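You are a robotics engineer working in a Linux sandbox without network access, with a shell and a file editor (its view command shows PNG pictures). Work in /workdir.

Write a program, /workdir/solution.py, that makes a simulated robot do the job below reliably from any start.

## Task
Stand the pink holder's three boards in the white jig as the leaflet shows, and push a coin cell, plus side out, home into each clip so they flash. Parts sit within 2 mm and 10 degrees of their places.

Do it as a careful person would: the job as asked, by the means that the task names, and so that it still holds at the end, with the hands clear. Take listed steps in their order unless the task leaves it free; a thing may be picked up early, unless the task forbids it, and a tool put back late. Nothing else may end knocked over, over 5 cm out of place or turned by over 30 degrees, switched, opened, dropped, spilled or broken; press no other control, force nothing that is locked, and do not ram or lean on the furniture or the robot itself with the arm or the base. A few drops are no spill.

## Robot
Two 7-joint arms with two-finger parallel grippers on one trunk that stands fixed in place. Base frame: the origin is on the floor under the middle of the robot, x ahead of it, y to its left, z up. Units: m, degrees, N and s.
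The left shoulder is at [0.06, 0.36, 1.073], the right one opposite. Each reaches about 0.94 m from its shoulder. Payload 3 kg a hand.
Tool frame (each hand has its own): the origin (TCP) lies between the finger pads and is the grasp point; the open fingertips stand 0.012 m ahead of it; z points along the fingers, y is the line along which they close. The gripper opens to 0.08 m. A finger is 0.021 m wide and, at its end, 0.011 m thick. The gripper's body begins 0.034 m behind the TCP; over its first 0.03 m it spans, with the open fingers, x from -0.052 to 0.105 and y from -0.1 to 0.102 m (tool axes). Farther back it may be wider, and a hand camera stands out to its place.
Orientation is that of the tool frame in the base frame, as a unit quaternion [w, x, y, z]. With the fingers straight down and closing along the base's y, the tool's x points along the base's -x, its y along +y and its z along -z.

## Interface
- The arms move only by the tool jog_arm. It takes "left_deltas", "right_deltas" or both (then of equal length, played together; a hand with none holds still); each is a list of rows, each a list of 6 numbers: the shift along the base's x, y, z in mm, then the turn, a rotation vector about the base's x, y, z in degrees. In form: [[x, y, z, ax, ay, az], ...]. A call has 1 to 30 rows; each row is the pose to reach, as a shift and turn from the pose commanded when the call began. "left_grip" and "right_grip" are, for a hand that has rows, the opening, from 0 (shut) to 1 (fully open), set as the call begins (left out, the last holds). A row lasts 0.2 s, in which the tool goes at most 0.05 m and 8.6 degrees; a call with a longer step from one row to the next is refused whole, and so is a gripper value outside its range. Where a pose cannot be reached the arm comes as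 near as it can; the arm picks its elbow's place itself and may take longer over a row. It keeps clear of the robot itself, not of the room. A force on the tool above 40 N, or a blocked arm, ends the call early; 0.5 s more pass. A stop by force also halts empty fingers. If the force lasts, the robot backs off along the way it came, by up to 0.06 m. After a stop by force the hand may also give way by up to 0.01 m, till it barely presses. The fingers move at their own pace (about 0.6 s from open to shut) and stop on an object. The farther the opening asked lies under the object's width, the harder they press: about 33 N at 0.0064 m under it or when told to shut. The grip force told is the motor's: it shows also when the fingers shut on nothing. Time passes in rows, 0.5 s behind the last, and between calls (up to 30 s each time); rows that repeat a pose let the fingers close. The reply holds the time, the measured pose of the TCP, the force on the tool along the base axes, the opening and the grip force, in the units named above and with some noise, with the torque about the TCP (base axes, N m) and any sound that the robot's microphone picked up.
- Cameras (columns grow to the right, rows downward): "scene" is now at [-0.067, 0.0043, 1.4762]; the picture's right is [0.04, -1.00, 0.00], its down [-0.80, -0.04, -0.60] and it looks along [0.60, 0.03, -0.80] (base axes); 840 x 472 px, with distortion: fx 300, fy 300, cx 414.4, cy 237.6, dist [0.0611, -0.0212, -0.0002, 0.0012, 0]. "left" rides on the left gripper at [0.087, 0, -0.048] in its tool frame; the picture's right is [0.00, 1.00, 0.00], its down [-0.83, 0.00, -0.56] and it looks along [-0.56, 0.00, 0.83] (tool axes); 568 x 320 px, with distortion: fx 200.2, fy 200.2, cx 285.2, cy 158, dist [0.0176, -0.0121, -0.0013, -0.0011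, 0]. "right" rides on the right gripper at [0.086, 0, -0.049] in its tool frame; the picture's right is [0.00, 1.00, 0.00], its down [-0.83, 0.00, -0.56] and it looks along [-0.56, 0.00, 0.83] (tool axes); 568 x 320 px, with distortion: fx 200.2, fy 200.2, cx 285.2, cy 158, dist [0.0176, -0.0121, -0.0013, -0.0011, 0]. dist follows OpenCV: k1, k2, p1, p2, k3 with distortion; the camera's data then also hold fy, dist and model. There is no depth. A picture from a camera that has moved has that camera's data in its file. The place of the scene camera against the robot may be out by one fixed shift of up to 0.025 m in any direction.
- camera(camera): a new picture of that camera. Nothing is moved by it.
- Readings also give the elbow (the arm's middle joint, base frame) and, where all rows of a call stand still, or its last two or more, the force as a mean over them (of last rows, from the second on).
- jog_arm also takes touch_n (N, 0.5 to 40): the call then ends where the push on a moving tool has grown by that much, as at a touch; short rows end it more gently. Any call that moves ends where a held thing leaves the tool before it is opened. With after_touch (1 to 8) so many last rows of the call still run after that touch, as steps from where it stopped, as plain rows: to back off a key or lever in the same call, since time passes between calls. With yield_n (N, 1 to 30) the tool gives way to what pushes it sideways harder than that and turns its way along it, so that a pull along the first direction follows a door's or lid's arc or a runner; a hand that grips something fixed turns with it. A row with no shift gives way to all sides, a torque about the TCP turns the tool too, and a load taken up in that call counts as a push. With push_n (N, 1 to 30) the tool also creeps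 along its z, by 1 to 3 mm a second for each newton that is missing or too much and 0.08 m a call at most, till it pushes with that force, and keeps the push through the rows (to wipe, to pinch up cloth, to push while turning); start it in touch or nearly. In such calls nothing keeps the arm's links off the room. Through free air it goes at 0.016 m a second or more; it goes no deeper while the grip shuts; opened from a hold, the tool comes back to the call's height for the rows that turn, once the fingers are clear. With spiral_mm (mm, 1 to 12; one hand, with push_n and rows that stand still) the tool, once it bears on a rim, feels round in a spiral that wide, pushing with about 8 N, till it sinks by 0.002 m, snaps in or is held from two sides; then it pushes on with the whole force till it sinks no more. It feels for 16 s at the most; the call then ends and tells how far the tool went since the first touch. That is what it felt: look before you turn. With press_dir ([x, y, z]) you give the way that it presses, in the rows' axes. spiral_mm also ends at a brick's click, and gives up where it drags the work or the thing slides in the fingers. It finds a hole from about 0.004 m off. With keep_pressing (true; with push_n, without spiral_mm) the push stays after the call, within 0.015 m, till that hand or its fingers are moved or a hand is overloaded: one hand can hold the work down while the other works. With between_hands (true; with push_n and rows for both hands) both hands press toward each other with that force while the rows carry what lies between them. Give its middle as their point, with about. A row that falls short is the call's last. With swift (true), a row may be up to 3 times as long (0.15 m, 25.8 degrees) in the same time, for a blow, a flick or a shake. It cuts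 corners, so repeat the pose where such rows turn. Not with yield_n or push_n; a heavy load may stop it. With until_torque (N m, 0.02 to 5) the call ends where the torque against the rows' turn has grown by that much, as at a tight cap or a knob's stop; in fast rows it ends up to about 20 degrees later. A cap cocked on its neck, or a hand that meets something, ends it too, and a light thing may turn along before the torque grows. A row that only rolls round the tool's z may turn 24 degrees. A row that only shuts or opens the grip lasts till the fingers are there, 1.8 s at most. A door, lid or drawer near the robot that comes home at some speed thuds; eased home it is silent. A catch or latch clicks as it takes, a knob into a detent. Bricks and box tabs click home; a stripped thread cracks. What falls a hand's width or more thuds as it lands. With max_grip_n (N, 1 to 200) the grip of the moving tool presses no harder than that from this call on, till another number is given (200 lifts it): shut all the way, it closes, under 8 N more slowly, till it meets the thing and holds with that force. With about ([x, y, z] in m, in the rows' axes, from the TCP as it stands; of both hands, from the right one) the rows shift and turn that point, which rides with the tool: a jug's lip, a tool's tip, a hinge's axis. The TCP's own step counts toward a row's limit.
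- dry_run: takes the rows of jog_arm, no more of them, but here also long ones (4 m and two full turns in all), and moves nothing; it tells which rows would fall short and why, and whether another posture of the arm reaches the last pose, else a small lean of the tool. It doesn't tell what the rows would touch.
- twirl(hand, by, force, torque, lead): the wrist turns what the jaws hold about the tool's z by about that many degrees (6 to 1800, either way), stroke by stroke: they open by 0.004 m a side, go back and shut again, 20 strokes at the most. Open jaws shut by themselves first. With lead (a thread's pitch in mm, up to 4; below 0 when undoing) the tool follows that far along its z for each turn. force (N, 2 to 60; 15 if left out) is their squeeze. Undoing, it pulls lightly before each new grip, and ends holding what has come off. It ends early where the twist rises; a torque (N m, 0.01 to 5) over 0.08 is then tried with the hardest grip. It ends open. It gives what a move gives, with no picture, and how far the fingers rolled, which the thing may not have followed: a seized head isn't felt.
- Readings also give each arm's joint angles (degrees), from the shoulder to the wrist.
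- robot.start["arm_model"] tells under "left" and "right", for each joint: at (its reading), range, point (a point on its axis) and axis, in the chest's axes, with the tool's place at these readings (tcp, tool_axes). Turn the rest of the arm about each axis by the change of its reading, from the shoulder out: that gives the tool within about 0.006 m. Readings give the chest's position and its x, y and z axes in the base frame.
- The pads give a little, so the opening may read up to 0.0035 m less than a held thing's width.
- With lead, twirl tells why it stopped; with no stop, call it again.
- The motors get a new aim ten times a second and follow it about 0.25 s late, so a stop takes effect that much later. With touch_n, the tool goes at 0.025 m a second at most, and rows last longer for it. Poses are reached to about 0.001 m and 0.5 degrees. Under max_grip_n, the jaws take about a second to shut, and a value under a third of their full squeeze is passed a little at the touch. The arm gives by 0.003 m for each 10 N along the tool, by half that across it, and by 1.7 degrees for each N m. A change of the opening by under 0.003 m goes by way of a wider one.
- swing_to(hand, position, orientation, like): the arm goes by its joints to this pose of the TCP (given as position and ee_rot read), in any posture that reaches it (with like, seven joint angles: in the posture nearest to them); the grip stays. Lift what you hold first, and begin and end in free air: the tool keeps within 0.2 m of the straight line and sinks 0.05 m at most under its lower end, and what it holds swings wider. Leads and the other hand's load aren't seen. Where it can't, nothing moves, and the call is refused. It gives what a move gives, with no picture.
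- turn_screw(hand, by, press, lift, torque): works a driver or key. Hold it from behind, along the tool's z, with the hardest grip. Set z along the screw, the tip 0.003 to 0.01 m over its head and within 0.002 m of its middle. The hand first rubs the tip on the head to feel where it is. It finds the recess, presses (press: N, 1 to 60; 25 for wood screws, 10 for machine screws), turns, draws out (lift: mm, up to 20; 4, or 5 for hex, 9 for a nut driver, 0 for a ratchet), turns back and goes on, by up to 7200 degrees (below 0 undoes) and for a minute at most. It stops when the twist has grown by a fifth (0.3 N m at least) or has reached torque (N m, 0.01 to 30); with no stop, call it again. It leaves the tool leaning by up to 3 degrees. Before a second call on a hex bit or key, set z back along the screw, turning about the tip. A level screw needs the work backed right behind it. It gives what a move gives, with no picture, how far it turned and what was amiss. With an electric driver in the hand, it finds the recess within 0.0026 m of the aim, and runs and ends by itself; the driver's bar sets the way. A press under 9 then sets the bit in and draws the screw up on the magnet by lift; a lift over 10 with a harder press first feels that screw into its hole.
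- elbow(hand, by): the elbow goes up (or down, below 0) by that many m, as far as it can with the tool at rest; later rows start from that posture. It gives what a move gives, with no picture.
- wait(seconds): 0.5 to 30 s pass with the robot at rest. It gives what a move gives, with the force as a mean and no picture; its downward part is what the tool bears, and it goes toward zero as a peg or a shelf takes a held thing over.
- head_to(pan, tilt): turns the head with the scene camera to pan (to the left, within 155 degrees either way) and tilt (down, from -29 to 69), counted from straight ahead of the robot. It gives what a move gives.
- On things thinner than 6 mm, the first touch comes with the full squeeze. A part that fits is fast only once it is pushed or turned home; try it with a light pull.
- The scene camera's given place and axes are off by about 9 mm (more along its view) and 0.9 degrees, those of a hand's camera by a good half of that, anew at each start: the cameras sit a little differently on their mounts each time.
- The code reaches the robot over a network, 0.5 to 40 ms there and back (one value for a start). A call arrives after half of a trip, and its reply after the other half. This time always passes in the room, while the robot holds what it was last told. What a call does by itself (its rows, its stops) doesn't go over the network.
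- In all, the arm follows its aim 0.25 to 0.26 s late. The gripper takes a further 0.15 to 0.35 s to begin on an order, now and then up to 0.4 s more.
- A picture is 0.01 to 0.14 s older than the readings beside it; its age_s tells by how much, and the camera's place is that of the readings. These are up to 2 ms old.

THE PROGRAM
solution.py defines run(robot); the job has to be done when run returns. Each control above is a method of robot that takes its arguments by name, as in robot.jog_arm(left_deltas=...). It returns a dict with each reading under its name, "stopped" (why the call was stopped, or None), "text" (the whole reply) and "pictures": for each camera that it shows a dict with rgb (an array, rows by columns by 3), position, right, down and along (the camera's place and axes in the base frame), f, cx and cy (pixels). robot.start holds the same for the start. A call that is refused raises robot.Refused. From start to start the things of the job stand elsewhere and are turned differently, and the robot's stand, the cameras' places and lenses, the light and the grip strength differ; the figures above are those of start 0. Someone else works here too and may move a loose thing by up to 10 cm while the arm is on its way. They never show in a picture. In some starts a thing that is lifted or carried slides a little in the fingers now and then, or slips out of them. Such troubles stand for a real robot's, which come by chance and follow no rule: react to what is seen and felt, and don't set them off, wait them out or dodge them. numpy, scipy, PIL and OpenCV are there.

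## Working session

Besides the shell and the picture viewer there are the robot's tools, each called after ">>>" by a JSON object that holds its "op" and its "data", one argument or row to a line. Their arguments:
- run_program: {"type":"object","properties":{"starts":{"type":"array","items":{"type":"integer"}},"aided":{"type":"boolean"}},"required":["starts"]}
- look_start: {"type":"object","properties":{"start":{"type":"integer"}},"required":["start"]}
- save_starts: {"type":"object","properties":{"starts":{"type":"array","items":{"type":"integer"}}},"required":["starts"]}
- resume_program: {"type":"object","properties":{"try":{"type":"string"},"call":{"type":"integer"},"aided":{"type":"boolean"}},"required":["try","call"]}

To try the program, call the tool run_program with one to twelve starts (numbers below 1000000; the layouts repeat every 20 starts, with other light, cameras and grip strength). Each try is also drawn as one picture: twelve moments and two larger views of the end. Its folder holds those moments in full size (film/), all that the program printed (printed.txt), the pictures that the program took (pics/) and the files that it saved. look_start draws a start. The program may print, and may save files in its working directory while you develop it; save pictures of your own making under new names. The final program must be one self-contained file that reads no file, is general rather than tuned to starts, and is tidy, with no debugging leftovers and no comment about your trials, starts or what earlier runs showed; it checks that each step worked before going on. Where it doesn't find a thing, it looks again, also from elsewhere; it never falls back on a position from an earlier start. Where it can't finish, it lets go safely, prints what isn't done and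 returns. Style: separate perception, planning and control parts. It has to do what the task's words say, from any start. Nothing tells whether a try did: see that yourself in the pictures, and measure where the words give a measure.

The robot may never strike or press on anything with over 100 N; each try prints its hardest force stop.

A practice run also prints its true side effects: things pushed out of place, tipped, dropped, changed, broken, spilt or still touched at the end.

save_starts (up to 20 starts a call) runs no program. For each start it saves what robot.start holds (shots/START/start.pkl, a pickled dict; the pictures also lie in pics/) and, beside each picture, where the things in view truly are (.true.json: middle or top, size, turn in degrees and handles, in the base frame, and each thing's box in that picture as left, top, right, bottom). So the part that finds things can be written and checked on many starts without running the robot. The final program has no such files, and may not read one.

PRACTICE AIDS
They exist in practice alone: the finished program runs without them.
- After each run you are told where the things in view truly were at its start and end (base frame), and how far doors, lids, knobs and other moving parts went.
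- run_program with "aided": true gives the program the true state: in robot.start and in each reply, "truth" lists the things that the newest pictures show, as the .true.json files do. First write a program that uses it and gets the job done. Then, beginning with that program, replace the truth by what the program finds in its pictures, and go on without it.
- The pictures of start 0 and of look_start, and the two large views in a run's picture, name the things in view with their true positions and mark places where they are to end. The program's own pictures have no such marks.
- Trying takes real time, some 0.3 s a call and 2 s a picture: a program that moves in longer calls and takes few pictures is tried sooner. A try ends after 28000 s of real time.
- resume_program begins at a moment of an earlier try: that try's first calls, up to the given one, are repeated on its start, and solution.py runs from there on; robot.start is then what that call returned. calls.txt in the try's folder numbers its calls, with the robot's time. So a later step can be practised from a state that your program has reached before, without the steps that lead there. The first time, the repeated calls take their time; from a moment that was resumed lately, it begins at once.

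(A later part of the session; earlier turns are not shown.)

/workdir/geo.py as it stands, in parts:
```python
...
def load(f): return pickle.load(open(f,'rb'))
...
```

View /workdir/tmp/a.png

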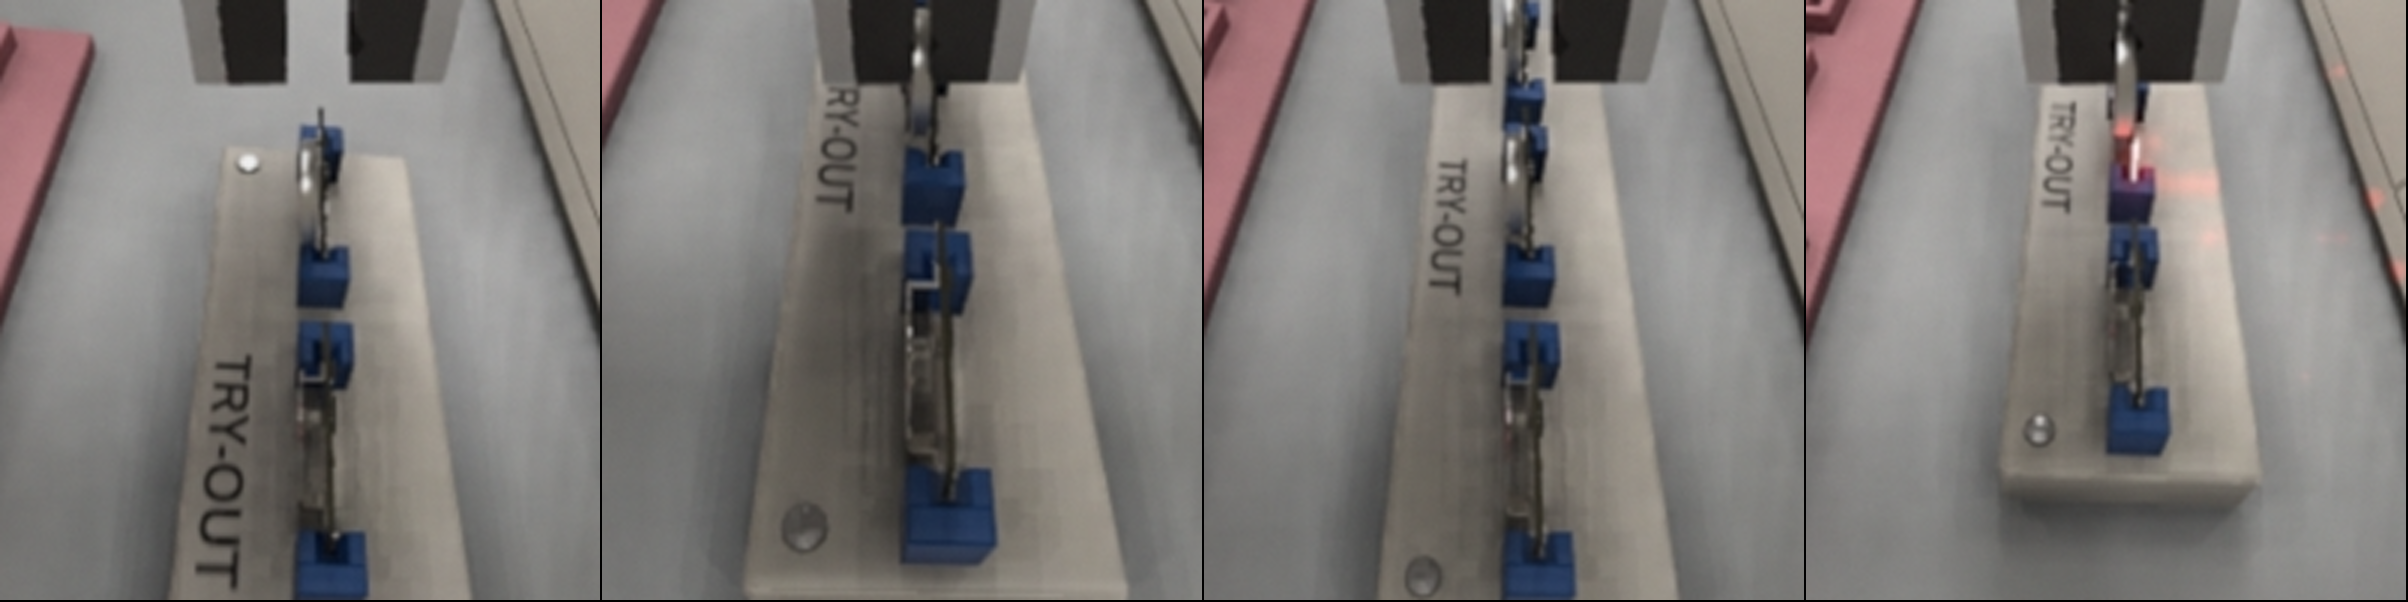

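View /workdir/tmp/b.png

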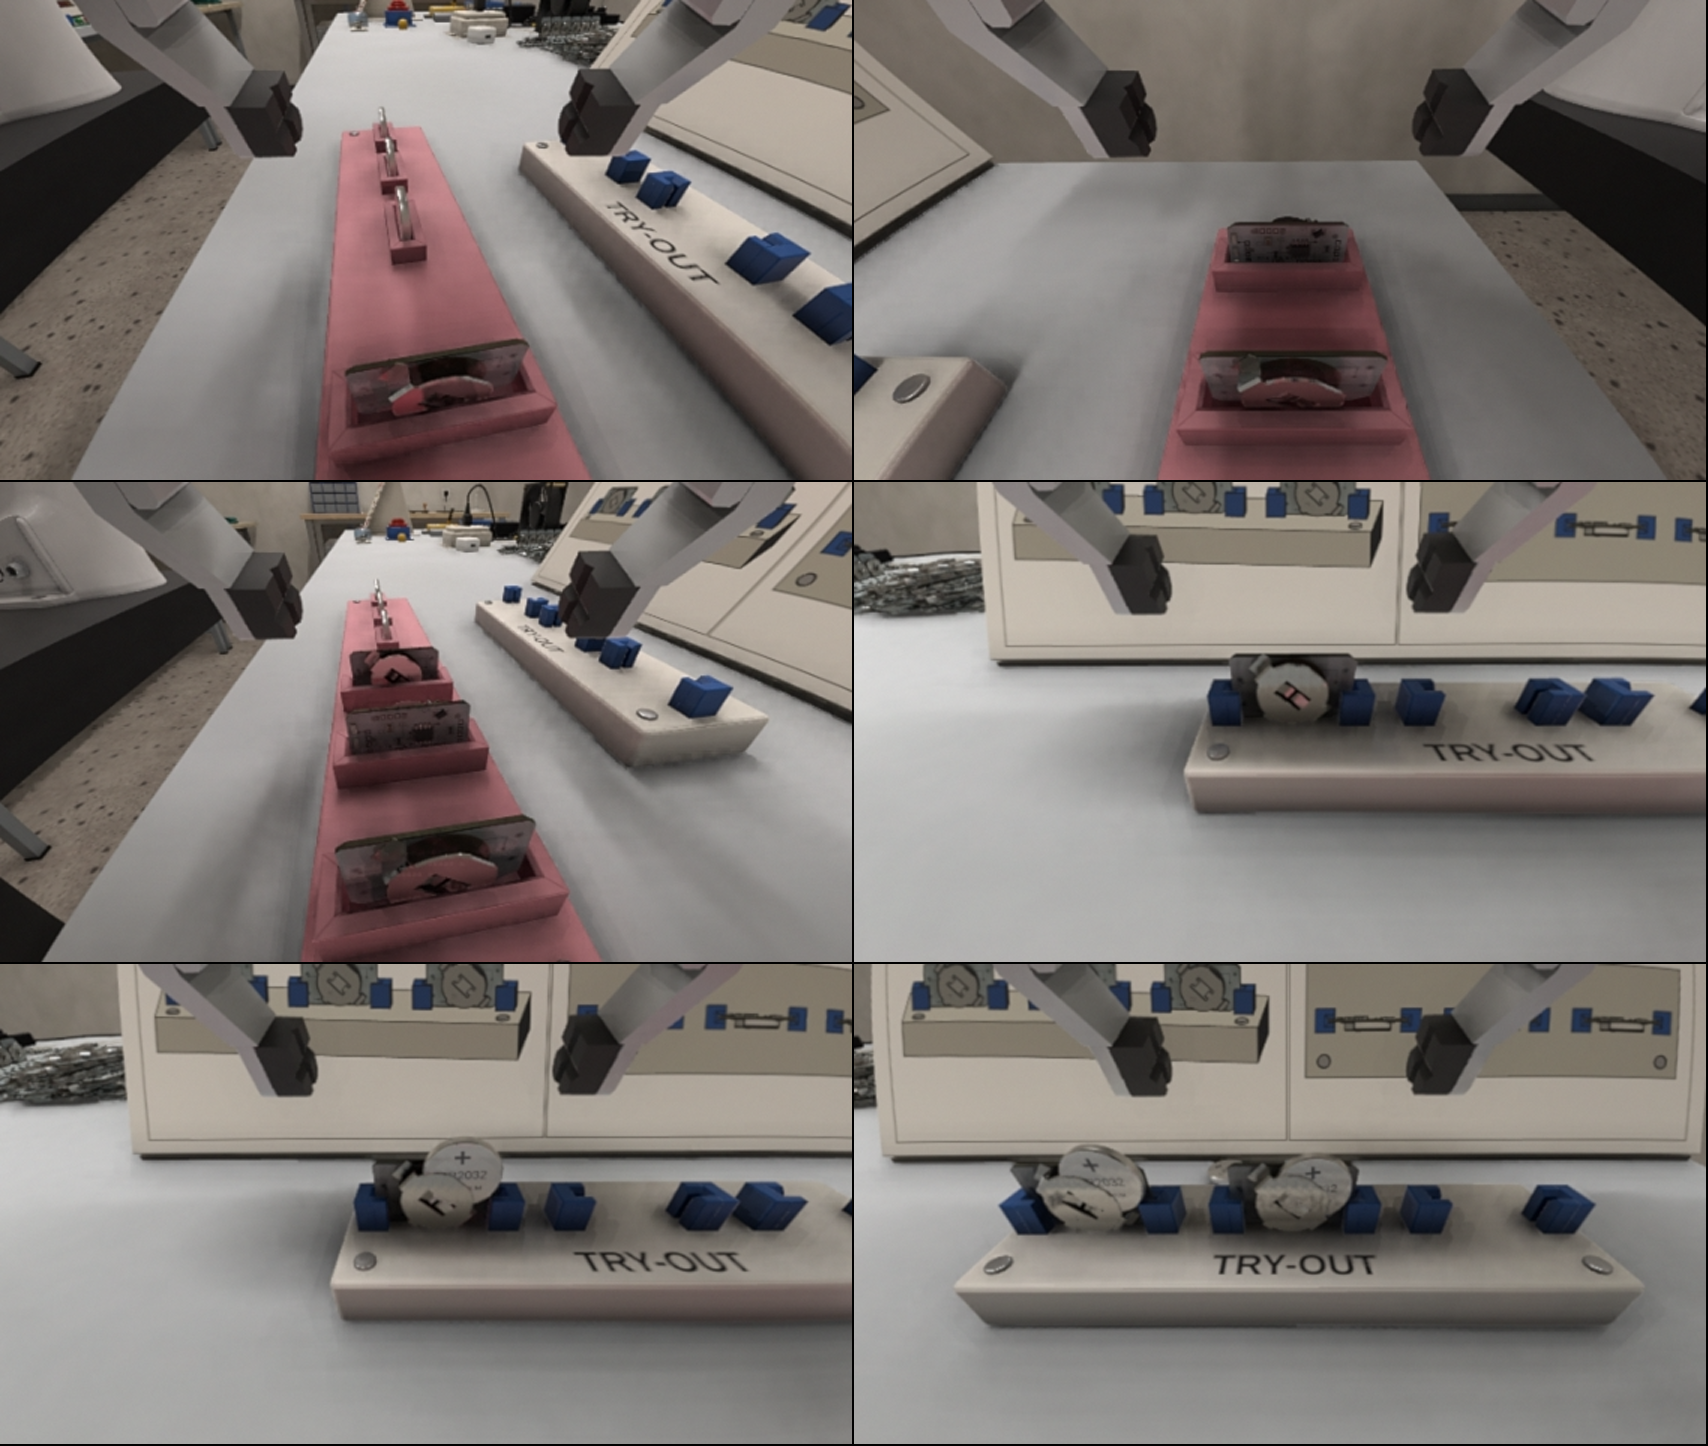

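```bash
cd /workdir && for r in 024 025 026 027 028; do echo "=== $r"; cut -c1-220 runs/${r}_start0/printed.txt | tail -48; done; sed -n '/^def run/,$p' runs/025_start0/solution.py
```

```text
=== 024
th 3 off 0.3 sen [13.2  1.   0.4] F [-0.7  0.2 -1.9] 
    s9.5 sen [10.6  1.4  0.1] F [ 3.3 -0.4 -0.2] 
    s7.5 sen [9.7 1.5 0. ] F [ 6.2  0.  -0.6] 
      [('fla', [503, 72, 776], -89.0, 92, 21), ('fre', [502, 65, 785], -89.0, 93, 20)]
    back sen [12.3  1.2  0.4] F [-2.1 -0.1 -2.1] 
      [('fla', [503, 70, 777], -89.0, 93, 22), ('fre', [502, 63, 787], -88.0, 94, 20)]
th 3 off 1.2 sen [12.3  1.2  0.5] F [-0.9  0.5 -2. ] 
    s9.5 sen [10.3  1.3  0.5] F [ 2.9  0.3 -1.8] 
    s7.5 sen [10.1  1.3  0.3] F [ 6.   0.6 -0.6] 
      [('fla', [503, 72, 776], -89.0, 93, 21), ('fre', [502, 65, 785], -89.0, 93, 20)]
    back sen [11.8  0.8  0.6] F [-2.   0.8 -2.6] 
      [('fla', [503, 70, 776], -89.0, 94, 21), ('fre', [502, 63, 786], -89.0, 94, 20)]
th 6 off 0.5 sen [11.9  1.2  0.5] F [-1.8 -0.6 -1.9] 
    s9.5 sen [11.2  1.2  0. ] F [4.7 0.7 0.3] 
    s7.5 sen [10.7  1.8  0.2] F [8.8 0.8 1.3] 
      [('fla', [504, 72, 776], -89.0, 90, 21), ('fre', [503, 65, 786], -88.0, 90, 20)]
    back sen [11.2  1.7  0.5] F [-3.3  0.9 -3.2] 
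      [('fla', [504, 71, 776], -89.0, 91, 21), ('fre', [503, 64, 786], -88.0, 91, 20)]
th 6 off 1.5 sen [11.4  1.4  0.3] F [-4.2  0.6 -4.2] 
    s9.5 sen [10.9  1.5  0.2] F [ 4.3  0.8 -2.2] 
    s7.5 sen [10.4  1.7  0.4] F [ 8.1  0.8 -1.7] 
      [('fla', [504, 72, 776], -89.0, 90, 21), ('fre', [503, 65, 786], -88.0, 91, 20)]
    back sen [12.1  1.3  0.9] F [-3.1  0.2 -3.8] 
      [('fla', [503, 70, 776], -89.0, 92, 21), ('fre', [502, 63, 786], -88.0, 93, 20)]
th 10 off 1.5 sen [12.   1.2  1. ] F [ 0.6 -0.2 -3.3] 
    s9.5 sen [11.4  1.3  1.1] F [ 7.7 -0.2  0.1] 
    s7.5 sen [11.   1.5  0.8] F [10.4  1.   1.6] 
      [('fla', [504, 71, 776], -89.0, 90, 21), ('fre', [503, 64, 786], -88.0, 90, 20)]
    back sen [11.1  1.4  0.9] F [-2.4  0.9 -4.4] 
      [('fla', [504, 71, 776], -89.0, 90, 21), ('fre', [503, 64, 786], -88.0, 91, 20)]
th 3 off -1.0 sen [11.6  1.1 -0.2] F [-0.8  1.   0.6] 
    s9.5 sen [11.   1.  -0.6] F [4.  1.5 1.9] 
    s7.5 sen [ 9.9  1.1 -1. ] F [6.7 2.  3.7] 
      [('fla', [504, 72, 776], -89.0, 90, 21), ('fre', [503, 65, 785], -88.0, 90, 20)]
    back sen [11.2  0.5 -0.8] F [-2.   1.7  0.4] 
      [('fla', [504, 70, 777], -89.0, 90, 21), ('fre', [503, 63, 786], -88.0, 91, 20)]
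th -3 off -1.0 sen [12.6  0.1 -0.9] F [-0.   0.9 -0.2] 
    s9.5 sen [ 9.8  0.5 -0.5] F [ 3.4 -0.3  2.2] 
    s7.5 sen [ 9.1  1.  -0.8] F [ 9.7 -0.5  3.5] 
      [('fla', [504, 72, 776], -90.0, 93, 21), ('fre', [502, 65, 784], -92.0, 95, 20)]
    back sen [12.2  1.1 -0.5] F [0.5 1.3 1.5] 
      [('fla', [503, 70, 778], -90.0, 94, 21), ('fre', [502, 63, 787], -92.0, 96, 21)]
th 0 off -2.5 sen [11.5  1.1 -1.3] F [-0.5  1.8  1.7] 
    s9.5 sen [ 9.8  0.8 -0.9] F [2.6 0.7 3.4] 
    s7.5 sen [ 9.1  0.9 -1.2] F [7.9 0.6 4.2] 
      [('fla', [504, 72, 776], -90.0, 90, 21), ('fre', [503, 65, 784], -90.0, 91, 20)]
    back sen [11.6  0.5 -1.5] F [-0.7 -0.6  3.3] 
      [('fla', [504, 70, 778], -90.0, 91, 21), ('fre', [503, 63, 786], -90.0, 92, 20)]
=== 025
at11 sen [12.3  3.6 -1.5] F [12.9  4.2  0.4] 
 s9 sen [11.7  4.  -2.2] F [18.3  5.2  0.7] 
 s7 sen [11.3  4.3 -2.3] F [21.3  5.8  1.1] 
 s6 sen [10.7  5.  -1.7] F [21.   5.5  0.1] 
 s4 sen [ 9.8  5.8 -2. ] F [24.8  7.6  0.2] 
      [('fla', [504, 72, 775], -90.0, 92, 21), ('fre', [503, 65, 783], -91.0, 92, 21), ('fla', [503, 15, 776], -90.0, 95, 21), ('fla', [503, -41, 776], -90.0, 95, 21)]
      [('fla', [503, 71, 776], -90.0, 95, 21), ('fre', [501, 64, 783], -92.0, 97, 21), ('fla', [503, 15, 776], -90.0, 95, 21), ('fla', [503, -41, 776], -90.0, 95, 21)]
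at11 sen [8.1 0.3 0.3] F [-0.1 -0.3  0.1] 
 s9 sen [7.1 0.2 0.3] F [5.9 0.7 0.9] 
      [('fla', [503, 71, 776], -90.0, 95, 21), ('fre', [501, 64, 783], -92.0, 97, 21), ('fla', [503, 16, 776], -90.0, 95, 21), ('fre', [502, 9, 784], -95.0, 95, 28), ('fla', [503, -41, 776], -90.0, 95, 21)]
      [('fla', [503, 71, 776], -90.0, 95, 21), ('fre', [501, 64, 783], -92.0, 97, 21), ('fla', [503, 15, 776], -90.0, 95, 21), ('fre', [501, 9, 785], -98.0, 97, 28), ('fla', [503, -41, 776], -90.0, 95, 21)]
 pusher s28 sen [24.8 -0.5  0.7] F [-0.5 -0.1 -0.5] 
 pusher s26 sen [22.1  0.1  1.1] F [0.1 0.2 0.3] 
 pusher s24 sen [20.9 -0.1  1.1] F [0.2 0.2 0.2] 
 pusher s22 sen [19.   0.2  1.3] F [-0.1 -0.5  0.3] 
 pusher s20 sen [15.9  0.   0.4] F [ 0.1 -0.3  0.2] 
 pusher s18 sen [14.2  0.3  1. ] F [ 0.9 -0.2 -0.2] 
      [('fla', [503, 71, 776], -90.0, 95, 21), ('fre', [501, 64, 783], -92.0, 97, 21), ('fla', [503, 16, 776], -90.0, 95, 21), ('fre', [502, 16, 776], -95.0, 95, 28), ('fla', [503, -41, 776], -90.0, 95, 21), ('fre', [499
=== 026
 p11 sen [12.2  1.   0.3] F [-0.4 -0.1  0. ] 
 p10 sen [11.5  0.4  0.3] F [ 0.2 -0.1 -0.2] 
 p9 sen [10.6  0.3  0.2] F [ 1.5  0.3 -0.1] 
 p8 sen [10.1  0.6  0.1] F [3.8 0.2 0.1] 
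 p7 sen [9.9 0.9 0.1] F [6.  0.5 0.7] 
 p6 sen [ 9.7  1.4 -0.2] F [ 8.1 -0.2  0.6] 
 p5 sen [ 9.5  1.3 -0.8] F [10.5  0.5  1. ] 
 p4 sen [ 9.5  1.4 -1.4] F [14.2  0.2  1.5] 
      [('fla', [503, 71, 776], -90.0, 95, 21), ('fre', [501, 64, 783], -92.0, 97, 21), ('fla', [503, 15, 776], -90.0, 95, 21), ('fre', [501, 9, 785], -97.0, 96, 28), ('fla', [503, -41, 776], -90.0, 95, 21)]
=== 027
 pusher s31 sen [11.5  1.1  0.5] F [ 0.1  0.1 -0.1] 
 pusher s30 sen [10.2  1.   0.5] F [0.1 0.1 0.2] 
 pusher s29 sen [9.6 1.9 0.4] F [-0.   0.1 -0.3] 
 pusher s28 sen [8.8 1.1 0.9] F [-0.2 -0.2  0.1] 
 pusher s26 sen [6.6 1.6 0.2] F [-0.1 -0.2 -0.1] 
 pusher s24 sen [4.6 1.8 0.1] F [ 0.2  0.1 -0.1] 
 pusher s22 sen [3.4 1.4 0.1] F [ 4.4 -0.5  0.2] 
 pusher s20 sen [ 3.3  1.6 -0.4] F [10.5  0.6  0.9] 
 pusher s19 sen [ 3.2  1.7 -0.1] F [11.5 -0.5  0. ] 
 pusher s18 sen [ 3.3  1.5 -0.7] F [14.2  0.3  1.3] 
      [('fla', [503, 71, 776], -90.0, 95, 21), ('fre', [502, 67, 779], -91.0, 95, 21), ('fla', [503, 16, 776], -90.0, 95, 21), ('fre', [502, 16, 776], -95.0, 95, 28), ('fla', [503, -41, 776], -90.0, 95, 21), ('fre', [499
=== 028
slow sen [12.2 -0.2  0.1] F [ 0.1 -0.1 -0.2] 0.008 0.0 
 p10 sen [10.8  0.1  0.1] F [-0.3 -0.1  0. ] 0.008 0.0 
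 p9 sen [10.1  0.3  0.1] F [ 2.9 -0.2 -0.3] 0.008 0.3 
 p8 sen [10.   0.4  0.1] F [ 4.2  0.1 -0.1] 0.008 0.1 
 p7 sen [ 9.3  0.8 -0.3] F [ 8.1 -0.1  0.7] 0.008 0.0 
 p6 sen [ 9.3  0.9 -1.1] F [11.2  0.5  1.2] 0.0079 0.0 
 p5 sen [ 9.1  1.3 -1.6] F [14.4  0.2  1.2] 0.0079 0.1 
 p4 sen [ 9.   1.1 -2.6] F [17.   1.   1.5] 0.0079 0.0 
      [('fla', [503, 71, 776], -90.0, 95, 21), ('fre', [502, 64, 783], -91.0, 97, 20), ('fla', [503, 16, 776], -90.0, 95, 21), ('fre', [502, 8, 783], -90.0, 96, 21), ('fla', [503, -41, 776], -90.0, 95, 21), ('fre', [501,
slow sen [12.2 -0.4 -0.3] F [ 0.2  0.2 -0.1] 0.0241 0.0 
 p10 sen [10.5 -0.  -0.4] F [-0.   0.6 -0.1] 0.0241 0.1 
 p9 sen [ 9.4  0.3 -0.4] F [ 2.8 -0.   0. ] 0.0241 0.0 
 p8 sen [ 9.1  0.4 -0.4] F [4.2 0.  0.2] 0.0241 0.1 
 p7 sen [ 8.7  0.4 -0.5] F [6.3 0.6 0.5] 0.0241 0.1 
 p6 sen [ 8.6  0.6 -0.8] F [ 8.3 -0.   0.3] 0.0239 0.0 
 p5 sen [ 8.4  0.6 -1.1] F [10.3  0.7  1.2] 0.0238 0.1 
 p4 sen [ 7.7  0.5 -1.5] F [12.1 -0.1  1.5] 0.0238 0.0 
      [('fla', [503, 71, 776], -90.0, 95, 21), ('fre', [502, 64, 783], -91.0, 97, 20), ('fla', [503, 16, 776], -90.0, 95, 21), ('fre', [501, 8, 783], -92.0, 97, 21), ('fla', [503, -41, 776], -90.0, 95, 21), ('fre', [501,
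tap sen [12.1  0.3 -0.3] F [ 0.  -0.6 -0. ] 0.008 0.0 
 tap sen [ 9.4  1.4 -2.1] F [10.5  0.1  0.8] 0.0079 0.0 
 tap sen [ 9.1  1.4 -2. ] F [12.1  0.9  0.2] 0.0079 0.2 
 tap sen [ 9.1  1.2 -2. ] F [13.1 -0.   0.9] 0.0079 0.0 
 tap sen [ 9.4  1.3 -2.5] F [12.4  0.7  0.7] 0.0079 0.1 
      [('fla', [503, 71, 776], -90.0, 95, 21), ('fre', [501, 64, 783], -92.0, 97, 21), ('fla', [503, 16, 776], -90.0, 95, 21), ('fre', [501, 8, 783], -92.0, 97, 21), ('fla', [503, -41, 776], -90.0, 95, 21), ('fre', [501,
def run(robot):
    A = Arm(robot, 'right')
    T = ry(-5); u = np.array([0, -1., 0]); v = T @ [0, 0, 1.]; n = T @ [-1., 0, 0]; R = T @ R90
    a = np.radians(47); d = u * np.cos(a) + v * np.sin(a); e = -u * np.sin(a) + v * np.cos(a)
    B = np.array([d, e, n])
    for y, ys, (t0, t1) in [(0.13, 71.2, (-16, 5.5)), (0.085, 15, (7, -16.5))]:
        C = np.array([504.8, ys, 776.3]) + 0.4 * u
        def at(s, off, ee=0.7): return (C + d * s + e * ee + n * (2.05 + off) + v * 17) / 1000
        def rep(tag): print(tag, 'sen', B @ ((A.pos() - at(0, 0, 0)) * 1000), 'F', B @ np.array(A.last.get('right_mean force', A.force())), extra(A))
        c = np.array([0.41, y, 0.768])
        def hold(t, up=0): return c + [0, 0, up] + rx(t) @ [0, 0, 0.017], rx(t) @ R90
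        A.move([0.41, y, 0.82], R90, grip=0.15)
        for k in range(2):
            A.move(*hold(t0), step=0.01, hold=1)
            A.move(grip=0.0, hold=4)
            A.move(*hold(t0, 0.002)); A.move(*hold(t1, 0.002)); A.move(*hold(t1), hold=1)
            A.move(grip=0.15, hold=3)
        A.move(*hold(0), hold=1)
        A.move(grip=0.0, hold=4)
        A.move([0.41, y, 0.825], step=0.01)
        A.move(at(40, 3), R)
        A.move(at(21, 3), step=0.005, hold=1)
        A.move(at(21, -0.2), hold=1)
        A.move(at(11, -0.2), step=0.001, hold=2); rep('at11')
        for s in (9, 7.5, 6, 4.5):
            A.move(at(s, 0), step=0.001, hold=2); rep(' s%d' % s)
            if B[0] @ (A.pos() - at(0, 0, 0)) * 1000 < 8: break
        tr2(A)
        A.move(at(9, 0))
        A.move(grip=0.12, hold=3)
        A.move(A.p + v * 0.025, step=0.005); tr2(A)
    y = 0.04
    A.move([0.41, y, 0.82], R90, grip=0.15)
    A.move([0.41, y, 0.7835], step=0.01, hold=1)
    A.move(grip=0.0, hold=4)
    A.move([0.41, y, 0.83], step=0.01)
    A.move(at(45, 0.5), R)
    A.move(at(31, 0.5), step=0.005, hold=1)
    for s in (28, 26, 24, 22, 20, 18):
        A.move(at(s, 0.5), step=0.001, hold=2); rep(' pusher s%d' % s)
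    A.move(at(45, 0.5)); tr2(A)
```

```bash
cd /workdir && ls shots/0 shots/0/pics; python3 - <<'E'
import json,glob,collections
for s in (0,1,2,5):
    f=sorted(glob.glob(f'shots/{s}/pics/*scene*.true.json'))[0]
    t=json.load(open(f))
    t = t if isinstance(t,list) else t.get('things',t)
    print(s)
    for x in t: print('  ',{k:v for k,v in x.items() if k!='box'})
E
```

```text
shots/0:
pics
start.pkl

shots/0/pics:
000_left.json
000_left.png
000_left.true.json
000_right.json
000_right.png
000_right.true.json
000_scene.json
000_scene.png
000_scene.true.json
0
   {'name': 'flasher board', 'centre': [0.41, -0.02, 0.768], 'size': [0.034, 0.021, 0.006], 'yaw': 0.0, 'tilt': 92, 'foot_top_z': [0.758, 0.779]}
   {'name': 'fresh coin cell', 'centre': [0.41, 0.13, 0.768], 'size': [0.02, 0.02, 0.003], 'yaw': -90.0, 'tilt': 90, 'foot_top_z': [0.758, 0.778]}
   {'name': 'flasher board', 'centre': [0.41, -0.06, 0.768], 'size': [0.034, 0.021, 0.006], 'yaw': -180.0, 'tilt': 92, 'foot_top_z': [0.758, 0.779]}
   {'name': 'fresh coin cell', 'centre': [0.41, 0.085, 0.768], 'size': [0.02, 0.02, 0.003], 'yaw': -90.0, 'tilt': 90, 'foot_top_z': [0.758, 0.778]}
   {'name': 'flasher board', 'centre': [0.41, -0.1, 0.768], 'size': [0.034, 0.021, 0.006], 'yaw': 0.0, 'tilt': 92, 'foot_top_z': [0.758, 0.779]}
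   {'name': 'fresh coin cell', 'centre': [0.41, 0.04, 0.768], 'size': [0.02, 0.02, 0.003], 'yaw': -90.0, 'tilt': 90, 'foot_top_z': [0.758, 0.778]}
   {'name': 'leaflet', 'centre': [0.671, 0.015, 0.883], 'size': [0.42, 0.193, 0.265], 'yaw': -90.0, 'tilt': 0, 'foot_top_z': [0.75, 1.015]}
   {'name': 'strip of 14 circuit boards', 'centre': [0.822, 0.264, 0.753], 'size': [0.034, 0.294, 0.006], 'yaw': -93.0, 'tilt': 180, 'foot_top_z': [0.75, 0.756]}
   {'name': 'strip of 13 circuit boards', 'centre': [0.816, 0.333, 0.777], 'size': [0.034, 0.273, 0.006], 'yaw': 74.0, 'tilt': 4, 'foot_top_z': [0.769, 0.786]}
   {'name': 'strip of 11 circuit boards', 'centre': [0.795, 0.368, 0.774], 'size': [0.034, 0.231, 0.006], 'yaw': 87.0, 'tilt': 2, 'foot_top_z': [0.768, 0.779]}
   {'name': 'strip of 13 circuit boards', 'centre': [0.837, 0.304, 0.765], 'size': [0.034, 0.273, 0.006], 'yaw': -94.0, 'tilt': 177, 'foot_top_z': [0.761, 0.769]}
   {'name': 'strip of 13 circuit boards', 'centre': [0.835, 0.293, 0.759], 'size': [0.034, 0.273, 0.006], 'yaw': 88.0, 'tilt': 0, 'foot_top_z': [0.756, 0.762]}
   {'name': 'strip of 14 circuit boards', 'centre': [0.829, 0.34, 0.766], 'size': [0.034, 0.294, 0.006], 'yaw': -91.0, 'tilt': 176, 'foot_top_z': [0.761, 0.77]}
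   {'name': 'strip of 14 circuit boards', 'centre': [0.843, 0.3, 0.753], 'size': [0.034, 0.294, 0.006], 'yaw': -92.0, 'tilt': 180, 'foot_top_z': [0.75, 0.756]}
   {'name': 'strip of 14 circuit boards', 'centre': [0.84, 0.335, 0.759], 'size': [0.034, 0.294, 0.006], 'yaw': 91.0, 'tilt': 0, 'foot_top_z': [0.756, 0.762]}
   {'name': 'strip of 14 circuit boards', 'centre': [0.821, 0.369, 0.762], 'size': [0.034, 0.294, 0.006], 'yaw': 94.0, 'tilt': 3, 'foot_top_z': [0.757, 0.766]}
1
   {'name': 'fresh coin cell', 'centre': [0.41, 0.18, 0.768], 'size': [0.02, 0.02, 0.003], 'yaw': -90.0, 'tilt': 90, 'foot_top_z': [0.758, 0.778]}
   {'name': 'fresh coin cell', 'centre': [0.41, 0.135, 0.768], 'size': [0.02, 0.02, 0.003], 'yaw': -90.0, 'tilt': 90, 'foot_top_z': [0.758, 0.778]}
   {'name': 'flasher board', 'centre': [0.41, -0.05, 0.768], 'size': [0.034, 0.021, 0.006], 'yaw': 0.0, 'tilt': 92, 'foot_top_z': [0.758, 0.779]}
   {'name': 'fresh coin cell', 'centre': [0.41, 0.09, 0.768], 'size': [0.02, 0.02, 0.003], 'yaw': -90.0, 'tilt': 90, 'foot_top_z': [0.758, 0.778]}
   {'name': 'leaflet', 'centre': [0.675, 0.062, 0.883], 'size': [0.42, 0.193, 0.265], 'yaw': -92.0, 'tilt': 0, 'foot_top_z': [0.75, 1.015]}
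   {'name': 'strip of 14 circuit boards', 'centre': [0.822, 0.314, 0.753], 'size': [0.034, 0.294, 0.006], 'yaw': -93.0, 'tilt': 180, 'foot_top_z': [0.75, 0.756]}
   {'name': 'strip of 13 circuit boards', 'centre': [0.816, 0.383, 0.777], 'size': [0.034, 0.273, 0.006], 'yaw': 74.0, 'tilt': 4, 'foot_top_z': [0.769, 0.786]}
   {'name': 'strip of 11 circuit boards', 'centre': [0.795, 0.418, 0.774], 'size': [0.034, 0.231, 0.006], 'yaw': 87.0, 'tilt': 2, 'foot_top_z': [0.768, 0.779]}
   {'name': 'strip of 13 circuit boards', 'centre': [0.837, 0.354, 0.765], 'size': [0.034, 0.273, 0.006], 'yaw': -94.0, 'tilt': 177, 'foot_top_z': [0.761, 0.769]}
   {'name': 'strip of 13 circuit boards', 'centre': [0.835, 0.343, 0.759], 'size': [0.034, 0.273, 0.006], 'yaw': 88.0, 'tilt': 0, 'foot_top_z': [0.756, 0.762]}
   {'name': 'strip of 14 circuit boards', 'centre': [0.829, 0.391, 0.766], 'size': [0.034, 0.294, 0.006], 'yaw': -91.0, 'tilt': 176, 'foot_top_z': [0.761, 0.77]}
   {'name': 'strip of 14 circuit boards', 'centre': [0.842, 0.35, 0.753], 'size': [0.034, 0.294, 0.006], 'yaw': -92.0, 'tilt': 180, 'foot_top_z': [0.75, 0.756]}
   {'name': 'strip of 14 circuit boards', 'centre': [0.84, 0.385, 0.759], 'size': [0.034, 0.294, 0.006], 'yaw': 91.0, 'tilt': 0, 'foot_top_z': [0.756, 0.762]}
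2
   {'name': 'flasher board', 'centre': [0.31, 0.03, 0.768], 'size': [0.034, 0.021, 0.006], 'yaw': 0.0, 'tilt': 92, 'foot_top_z': [0.758, 0.779]}
   {'name': 'fresh coin cell', 'centre': [0.31, 0.18, 0.768], 'size': [0.02, 0.02, 0.003], 'yaw': -90.0, 'tilt': 90, 'foot_top_z': [0.758, 0.778]}
   {'name': 'fresh coin cell', 'centre': [0.31, 0.135, 0.768], 'size': [0.02, 0.02, 0.003], 'yaw': -90.0, 'tilt': 90, 'foot_top_z': [0.758, 0.778]}
   {'name': 'flasher board', 'centre': [0.31, -0.05, 0.768], 'size': [0.034, 0.021, 0.006], 'yaw': 0.0, 'tilt': 92, 'foot_top_z': [0.758, 0.779]}
   {'name': 'fresh coin cell', 'centre': [0.31, 0.09, 0.768], 'size': [0.02, 0.02, 0.003], 'yaw': -90.0, 'tilt': 90, 'foot_top_z': [0.758, 0.778]}
   {'name': 'leaflet', 'centre': [0.556, 0.061, 0.883], 'size': [0.42, 0.193, 0.265], 'yaw': -91.0, 'tilt': 0, 'foot_top_z': [0.75, 1.015]}
   {'name': 'strip of 14 circuit boards', 'centre': [0.722, 0.314, 0.753], 'size': [0.034, 0.294, 0.006], 'yaw': -93.0, 'tilt': 180, 'foot_top_z': [0.75, 0.756]}
   {'name': 'strip of 13 circuit boards', 'centre': [0.716, 0.383, 0.777], 'size': [0.034, 0.273, 0.006], 'yaw': 74.0, 'tilt': 4, 'foot_top_z': [0.769, 0.786]}
   {'name': 'strip of 13 circuit boards', 'centre': [0.735, 0.343, 0.759], 'size': [0.034, 0.273, 0.006], 'yaw': 88.0, 'tilt': 0, 'foot_top_z': [0.756, 0.762]}
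   {'name': 'strip of 13 circuit boards', 'centre': [0.737, 0.354, 0.765], 'size': [0.034, 0.273, 0.006], 'yaw': -94.0, 'tilt': 177, 'foot_top_z': [0.761, 0.769]}
   {'name': 'strip of 11 circuit boards', 'centre': [0.695, 0.418, 0.774], 'size': [0.034, 0.231, 0.006], 'yaw': 87.0, 'tilt': 2, 'foot_top_z': [0.768, 0.779]}
   {'name': 'strip of 14 circuit boards', 'centre': [0.742, 0.35, 0.753], 'size': [0.034, 0.294, 0.006], 'yaw': -92.0, 'tilt': 180, 'foot_top_z': [0.75, 0.756]}
   {'name': 'strip of 14 circuit boards', 'centre': [0.729, 0.391, 0.766], 'size': [0.034, 0.294, 0.006], 'yaw': -91.0, 'tilt': 176, 'foot_top_z': [0.761, 0.77]}
   {'name': 'strip of 14 circuit boards', 'centre': [0.74, 0.385, 0.759], 'size': [0.034, 0.294, 0.006], 'yaw': 91.0, 'tilt': 0, 'foot_top_z': [0.756, 0.762]}
   {'name': 'strip of 14 circuit boards', 'centre': [0.721, 0.419, 0.762], 'size': [0.034, 0.294, 0.006], 'yaw': 94.0, 'tilt': 3, 'foot_top_z': [0.757, 0.766]}
   {'name': 'strip of 15 circuit boards', 'centre': [0.742, 0.392, 0.753], 'size': [0.034, 0.315, 0.006], 'yaw': -89.0, 'tilt': 180, 'foot_top_z': [0.75, 0.756]}
5
   {'name': 'flasher board', 'centre': [0.36, 0.08, 0.768], 'size': [0.034, 0.021, 0.006], 'yaw': 0.0, 'tilt': 92, 'foot_top_z': [0.758, 0.779]}
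   {'name': 'fresh coin cell', 'centre': [0.36, 0.23, 0.768], 'size': [0.02, 0.02, 0.003], 'yaw': -90.0, 'tilt': 90, 'foot_top_z': [0.758, 0.778]}
   {'name': 'flasher board', 'centre': [0.36, 0.04, 0.768], 'size': [0.034, 0.021, 0.006], 'yaw': -180.0, 'tilt': 92, 'foot_top_z': [0.758, 0.779]}
   {'name': 'fresh coin cell', 'centre': [0.36, 0.185, 0.768], 'size': [0.02, 0.02, 0.003], 'yaw': -90.0, 'tilt': 90, 'foot_top_z': [0.758, 0.778]}
   {'name': 'flasher board', 'centre': [0.36, 0.0, 0.768], 'size': [0.034, 0.021, 0.006], 'yaw': 0.0, 'tilt': 92, 'foot_top_z': [0.758, 0.779]}
   {'name': 'fresh coin cell', 'centre': [0.36, 0.14, 0.768], 'size': [0.02, 0.02, 0.003], 'yaw': -90.0, 'tilt': 90, 'foot_top_z': [0.758, 0.778]}
   {'name': 'leaflet', 'centre': [0.621, 0.115, 0.883], 'size': [0.42, 0.193, 0.265], 'yaw': -90.0, 'tilt': 0, 'foot_top_z': [0.75, 1.015]}
   {'name': 'strip of 11 circuit boards', 'centre': [0.745, 0.468, 0.774], 'size': [0.034, 0.231, 0.006], 'yaw': 87.0, 'tilt': 2, 'foot_top_z': [0.768, 0.779]}
   {'name': 'strip of 13 circuit boards', 'centre': [0.766, 0.433, 0.777], 'size': [0.034, 0.273, 0.006], 'yaw': 74.0, 'tilt': 4, 'foot_top_z': [0.769, 0.786]}
   {'name': 'strip of 14 circuit boards', 'centre': [0.779, 0.44, 0.766], 'size': [0.034, 0.294, 0.006], 'yaw': -91.0, 'tilt': 176, 'foot_top_z': [0.761, 0.77]}
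   {'name': 'strip of 13 circuit boards', 'centre': [0.787, 0.404, 0.765], 'size': [0.034, 0.273, 0.006], 'yaw': -94.0, 'tilt': 177, 'foot_top_z': [0.761, 0.769]}
   {'name': 'strip of 14 circuit boards', 'centre': [0.772, 0.364, 0.753], 'size': [0.034, 0.294, 0.006], 'yaw': -93.0, 'tilt': 180, 'foot_top_z': [0.75, 0.756]}
   {'name': 'strip of 14 circuit boards', 'centre': [0.771, 0.469, 0.762], 'size': [0.034, 0.294, 0.006], 'yaw': 94.0, 'tilt': 3, 'foot_top_z': [0.757, 0.766]}
   {'name': 'strip of 13 circuit boards', 'centre': [0.785, 0.393, 0.759], 'size': [0.034, 0.273, 0.006], 'yaw': 88.0, 'tilt': 0, 'foot_top_z': [0.756, 0.762]}
   {'name': 'strip of 14 circuit boards', 'centre': [0.773, 0.499, 0.767], 'size': [0.034, 0.294, 0.006], 'yaw': -82.0, 'tilt': 176, 'foot_top_z': [0.761, 0.772]}
   {'name': 'strip of 14 circuit boards', 'centre': [0.79, 0.435, 0.759], 'size': [0.034, 0.294, 0.006], 'yaw': 91.0, 'tilt': 0, 'foot_top_z': [0.756, 0.762]}
```

View /workdir/start0/pics/000_scene.png

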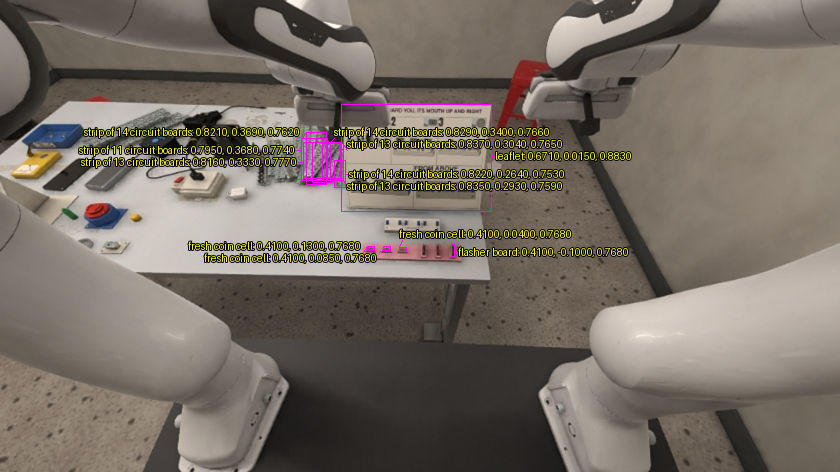

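```bash
cd /workdir && cat mont.py && python3 - <<'E'
import pickle,cv2,numpy as np
ims=[]
for i in range(5):
    p=pickle.load(open(f'runs/002_start0/leaf{i}.pkl','rb'))
    im=cv2.cvtColor(np.ascontiguousarray(p['rgb']),cv2.COLOR_RGB2BGR)[::-1,::-1]
    ims.append(cv2.resize(im,None,fx=1.7,fy=1.7,interpolation=cv2.INTER_CUBIC))
ims.append(np.zeros_like(ims[0]))
cv2.imwrite('tmp/a.png',np.vstack([np.hstack(ims[i:i+2]) for i in (0,2,4)]))
E
```

```text
import sys, cv2, numpy as np, pickle
def rgb(f):
    if f.endswith('.pkl'): return pickle.load(open(f,'rb'))['rgb'][:,:,::-1].copy()
    return cv2.imread(f)
def grid(ims,cols,out):
    h=max(i.shape[0] for i in ims); w=max(i.shape[1] for i in ims)
    ims=[cv2.copyMakeBorder(i,0,h-i.shape[0]+2,0,w-i.shape[1]+2,cv2.BORDER_CONSTANT) for i in ims]
    while len(ims)%cols: ims.append(np.zeros_like(ims[0]))
    cv2.imwrite(out,np.vstack([np.hstack(ims[k:k+cols]) for k in range(0,len(ims),cols)]))
def zoom(im,box,s,flip=False):
    a=im[box[1]:box[3],box[0]:box[2]]
    if flip: a=a[::-1,::-1]
    return cv2.resize(a,None,fx=s,fy=s,interpolation=cv2.INTER_CUBIC)
```

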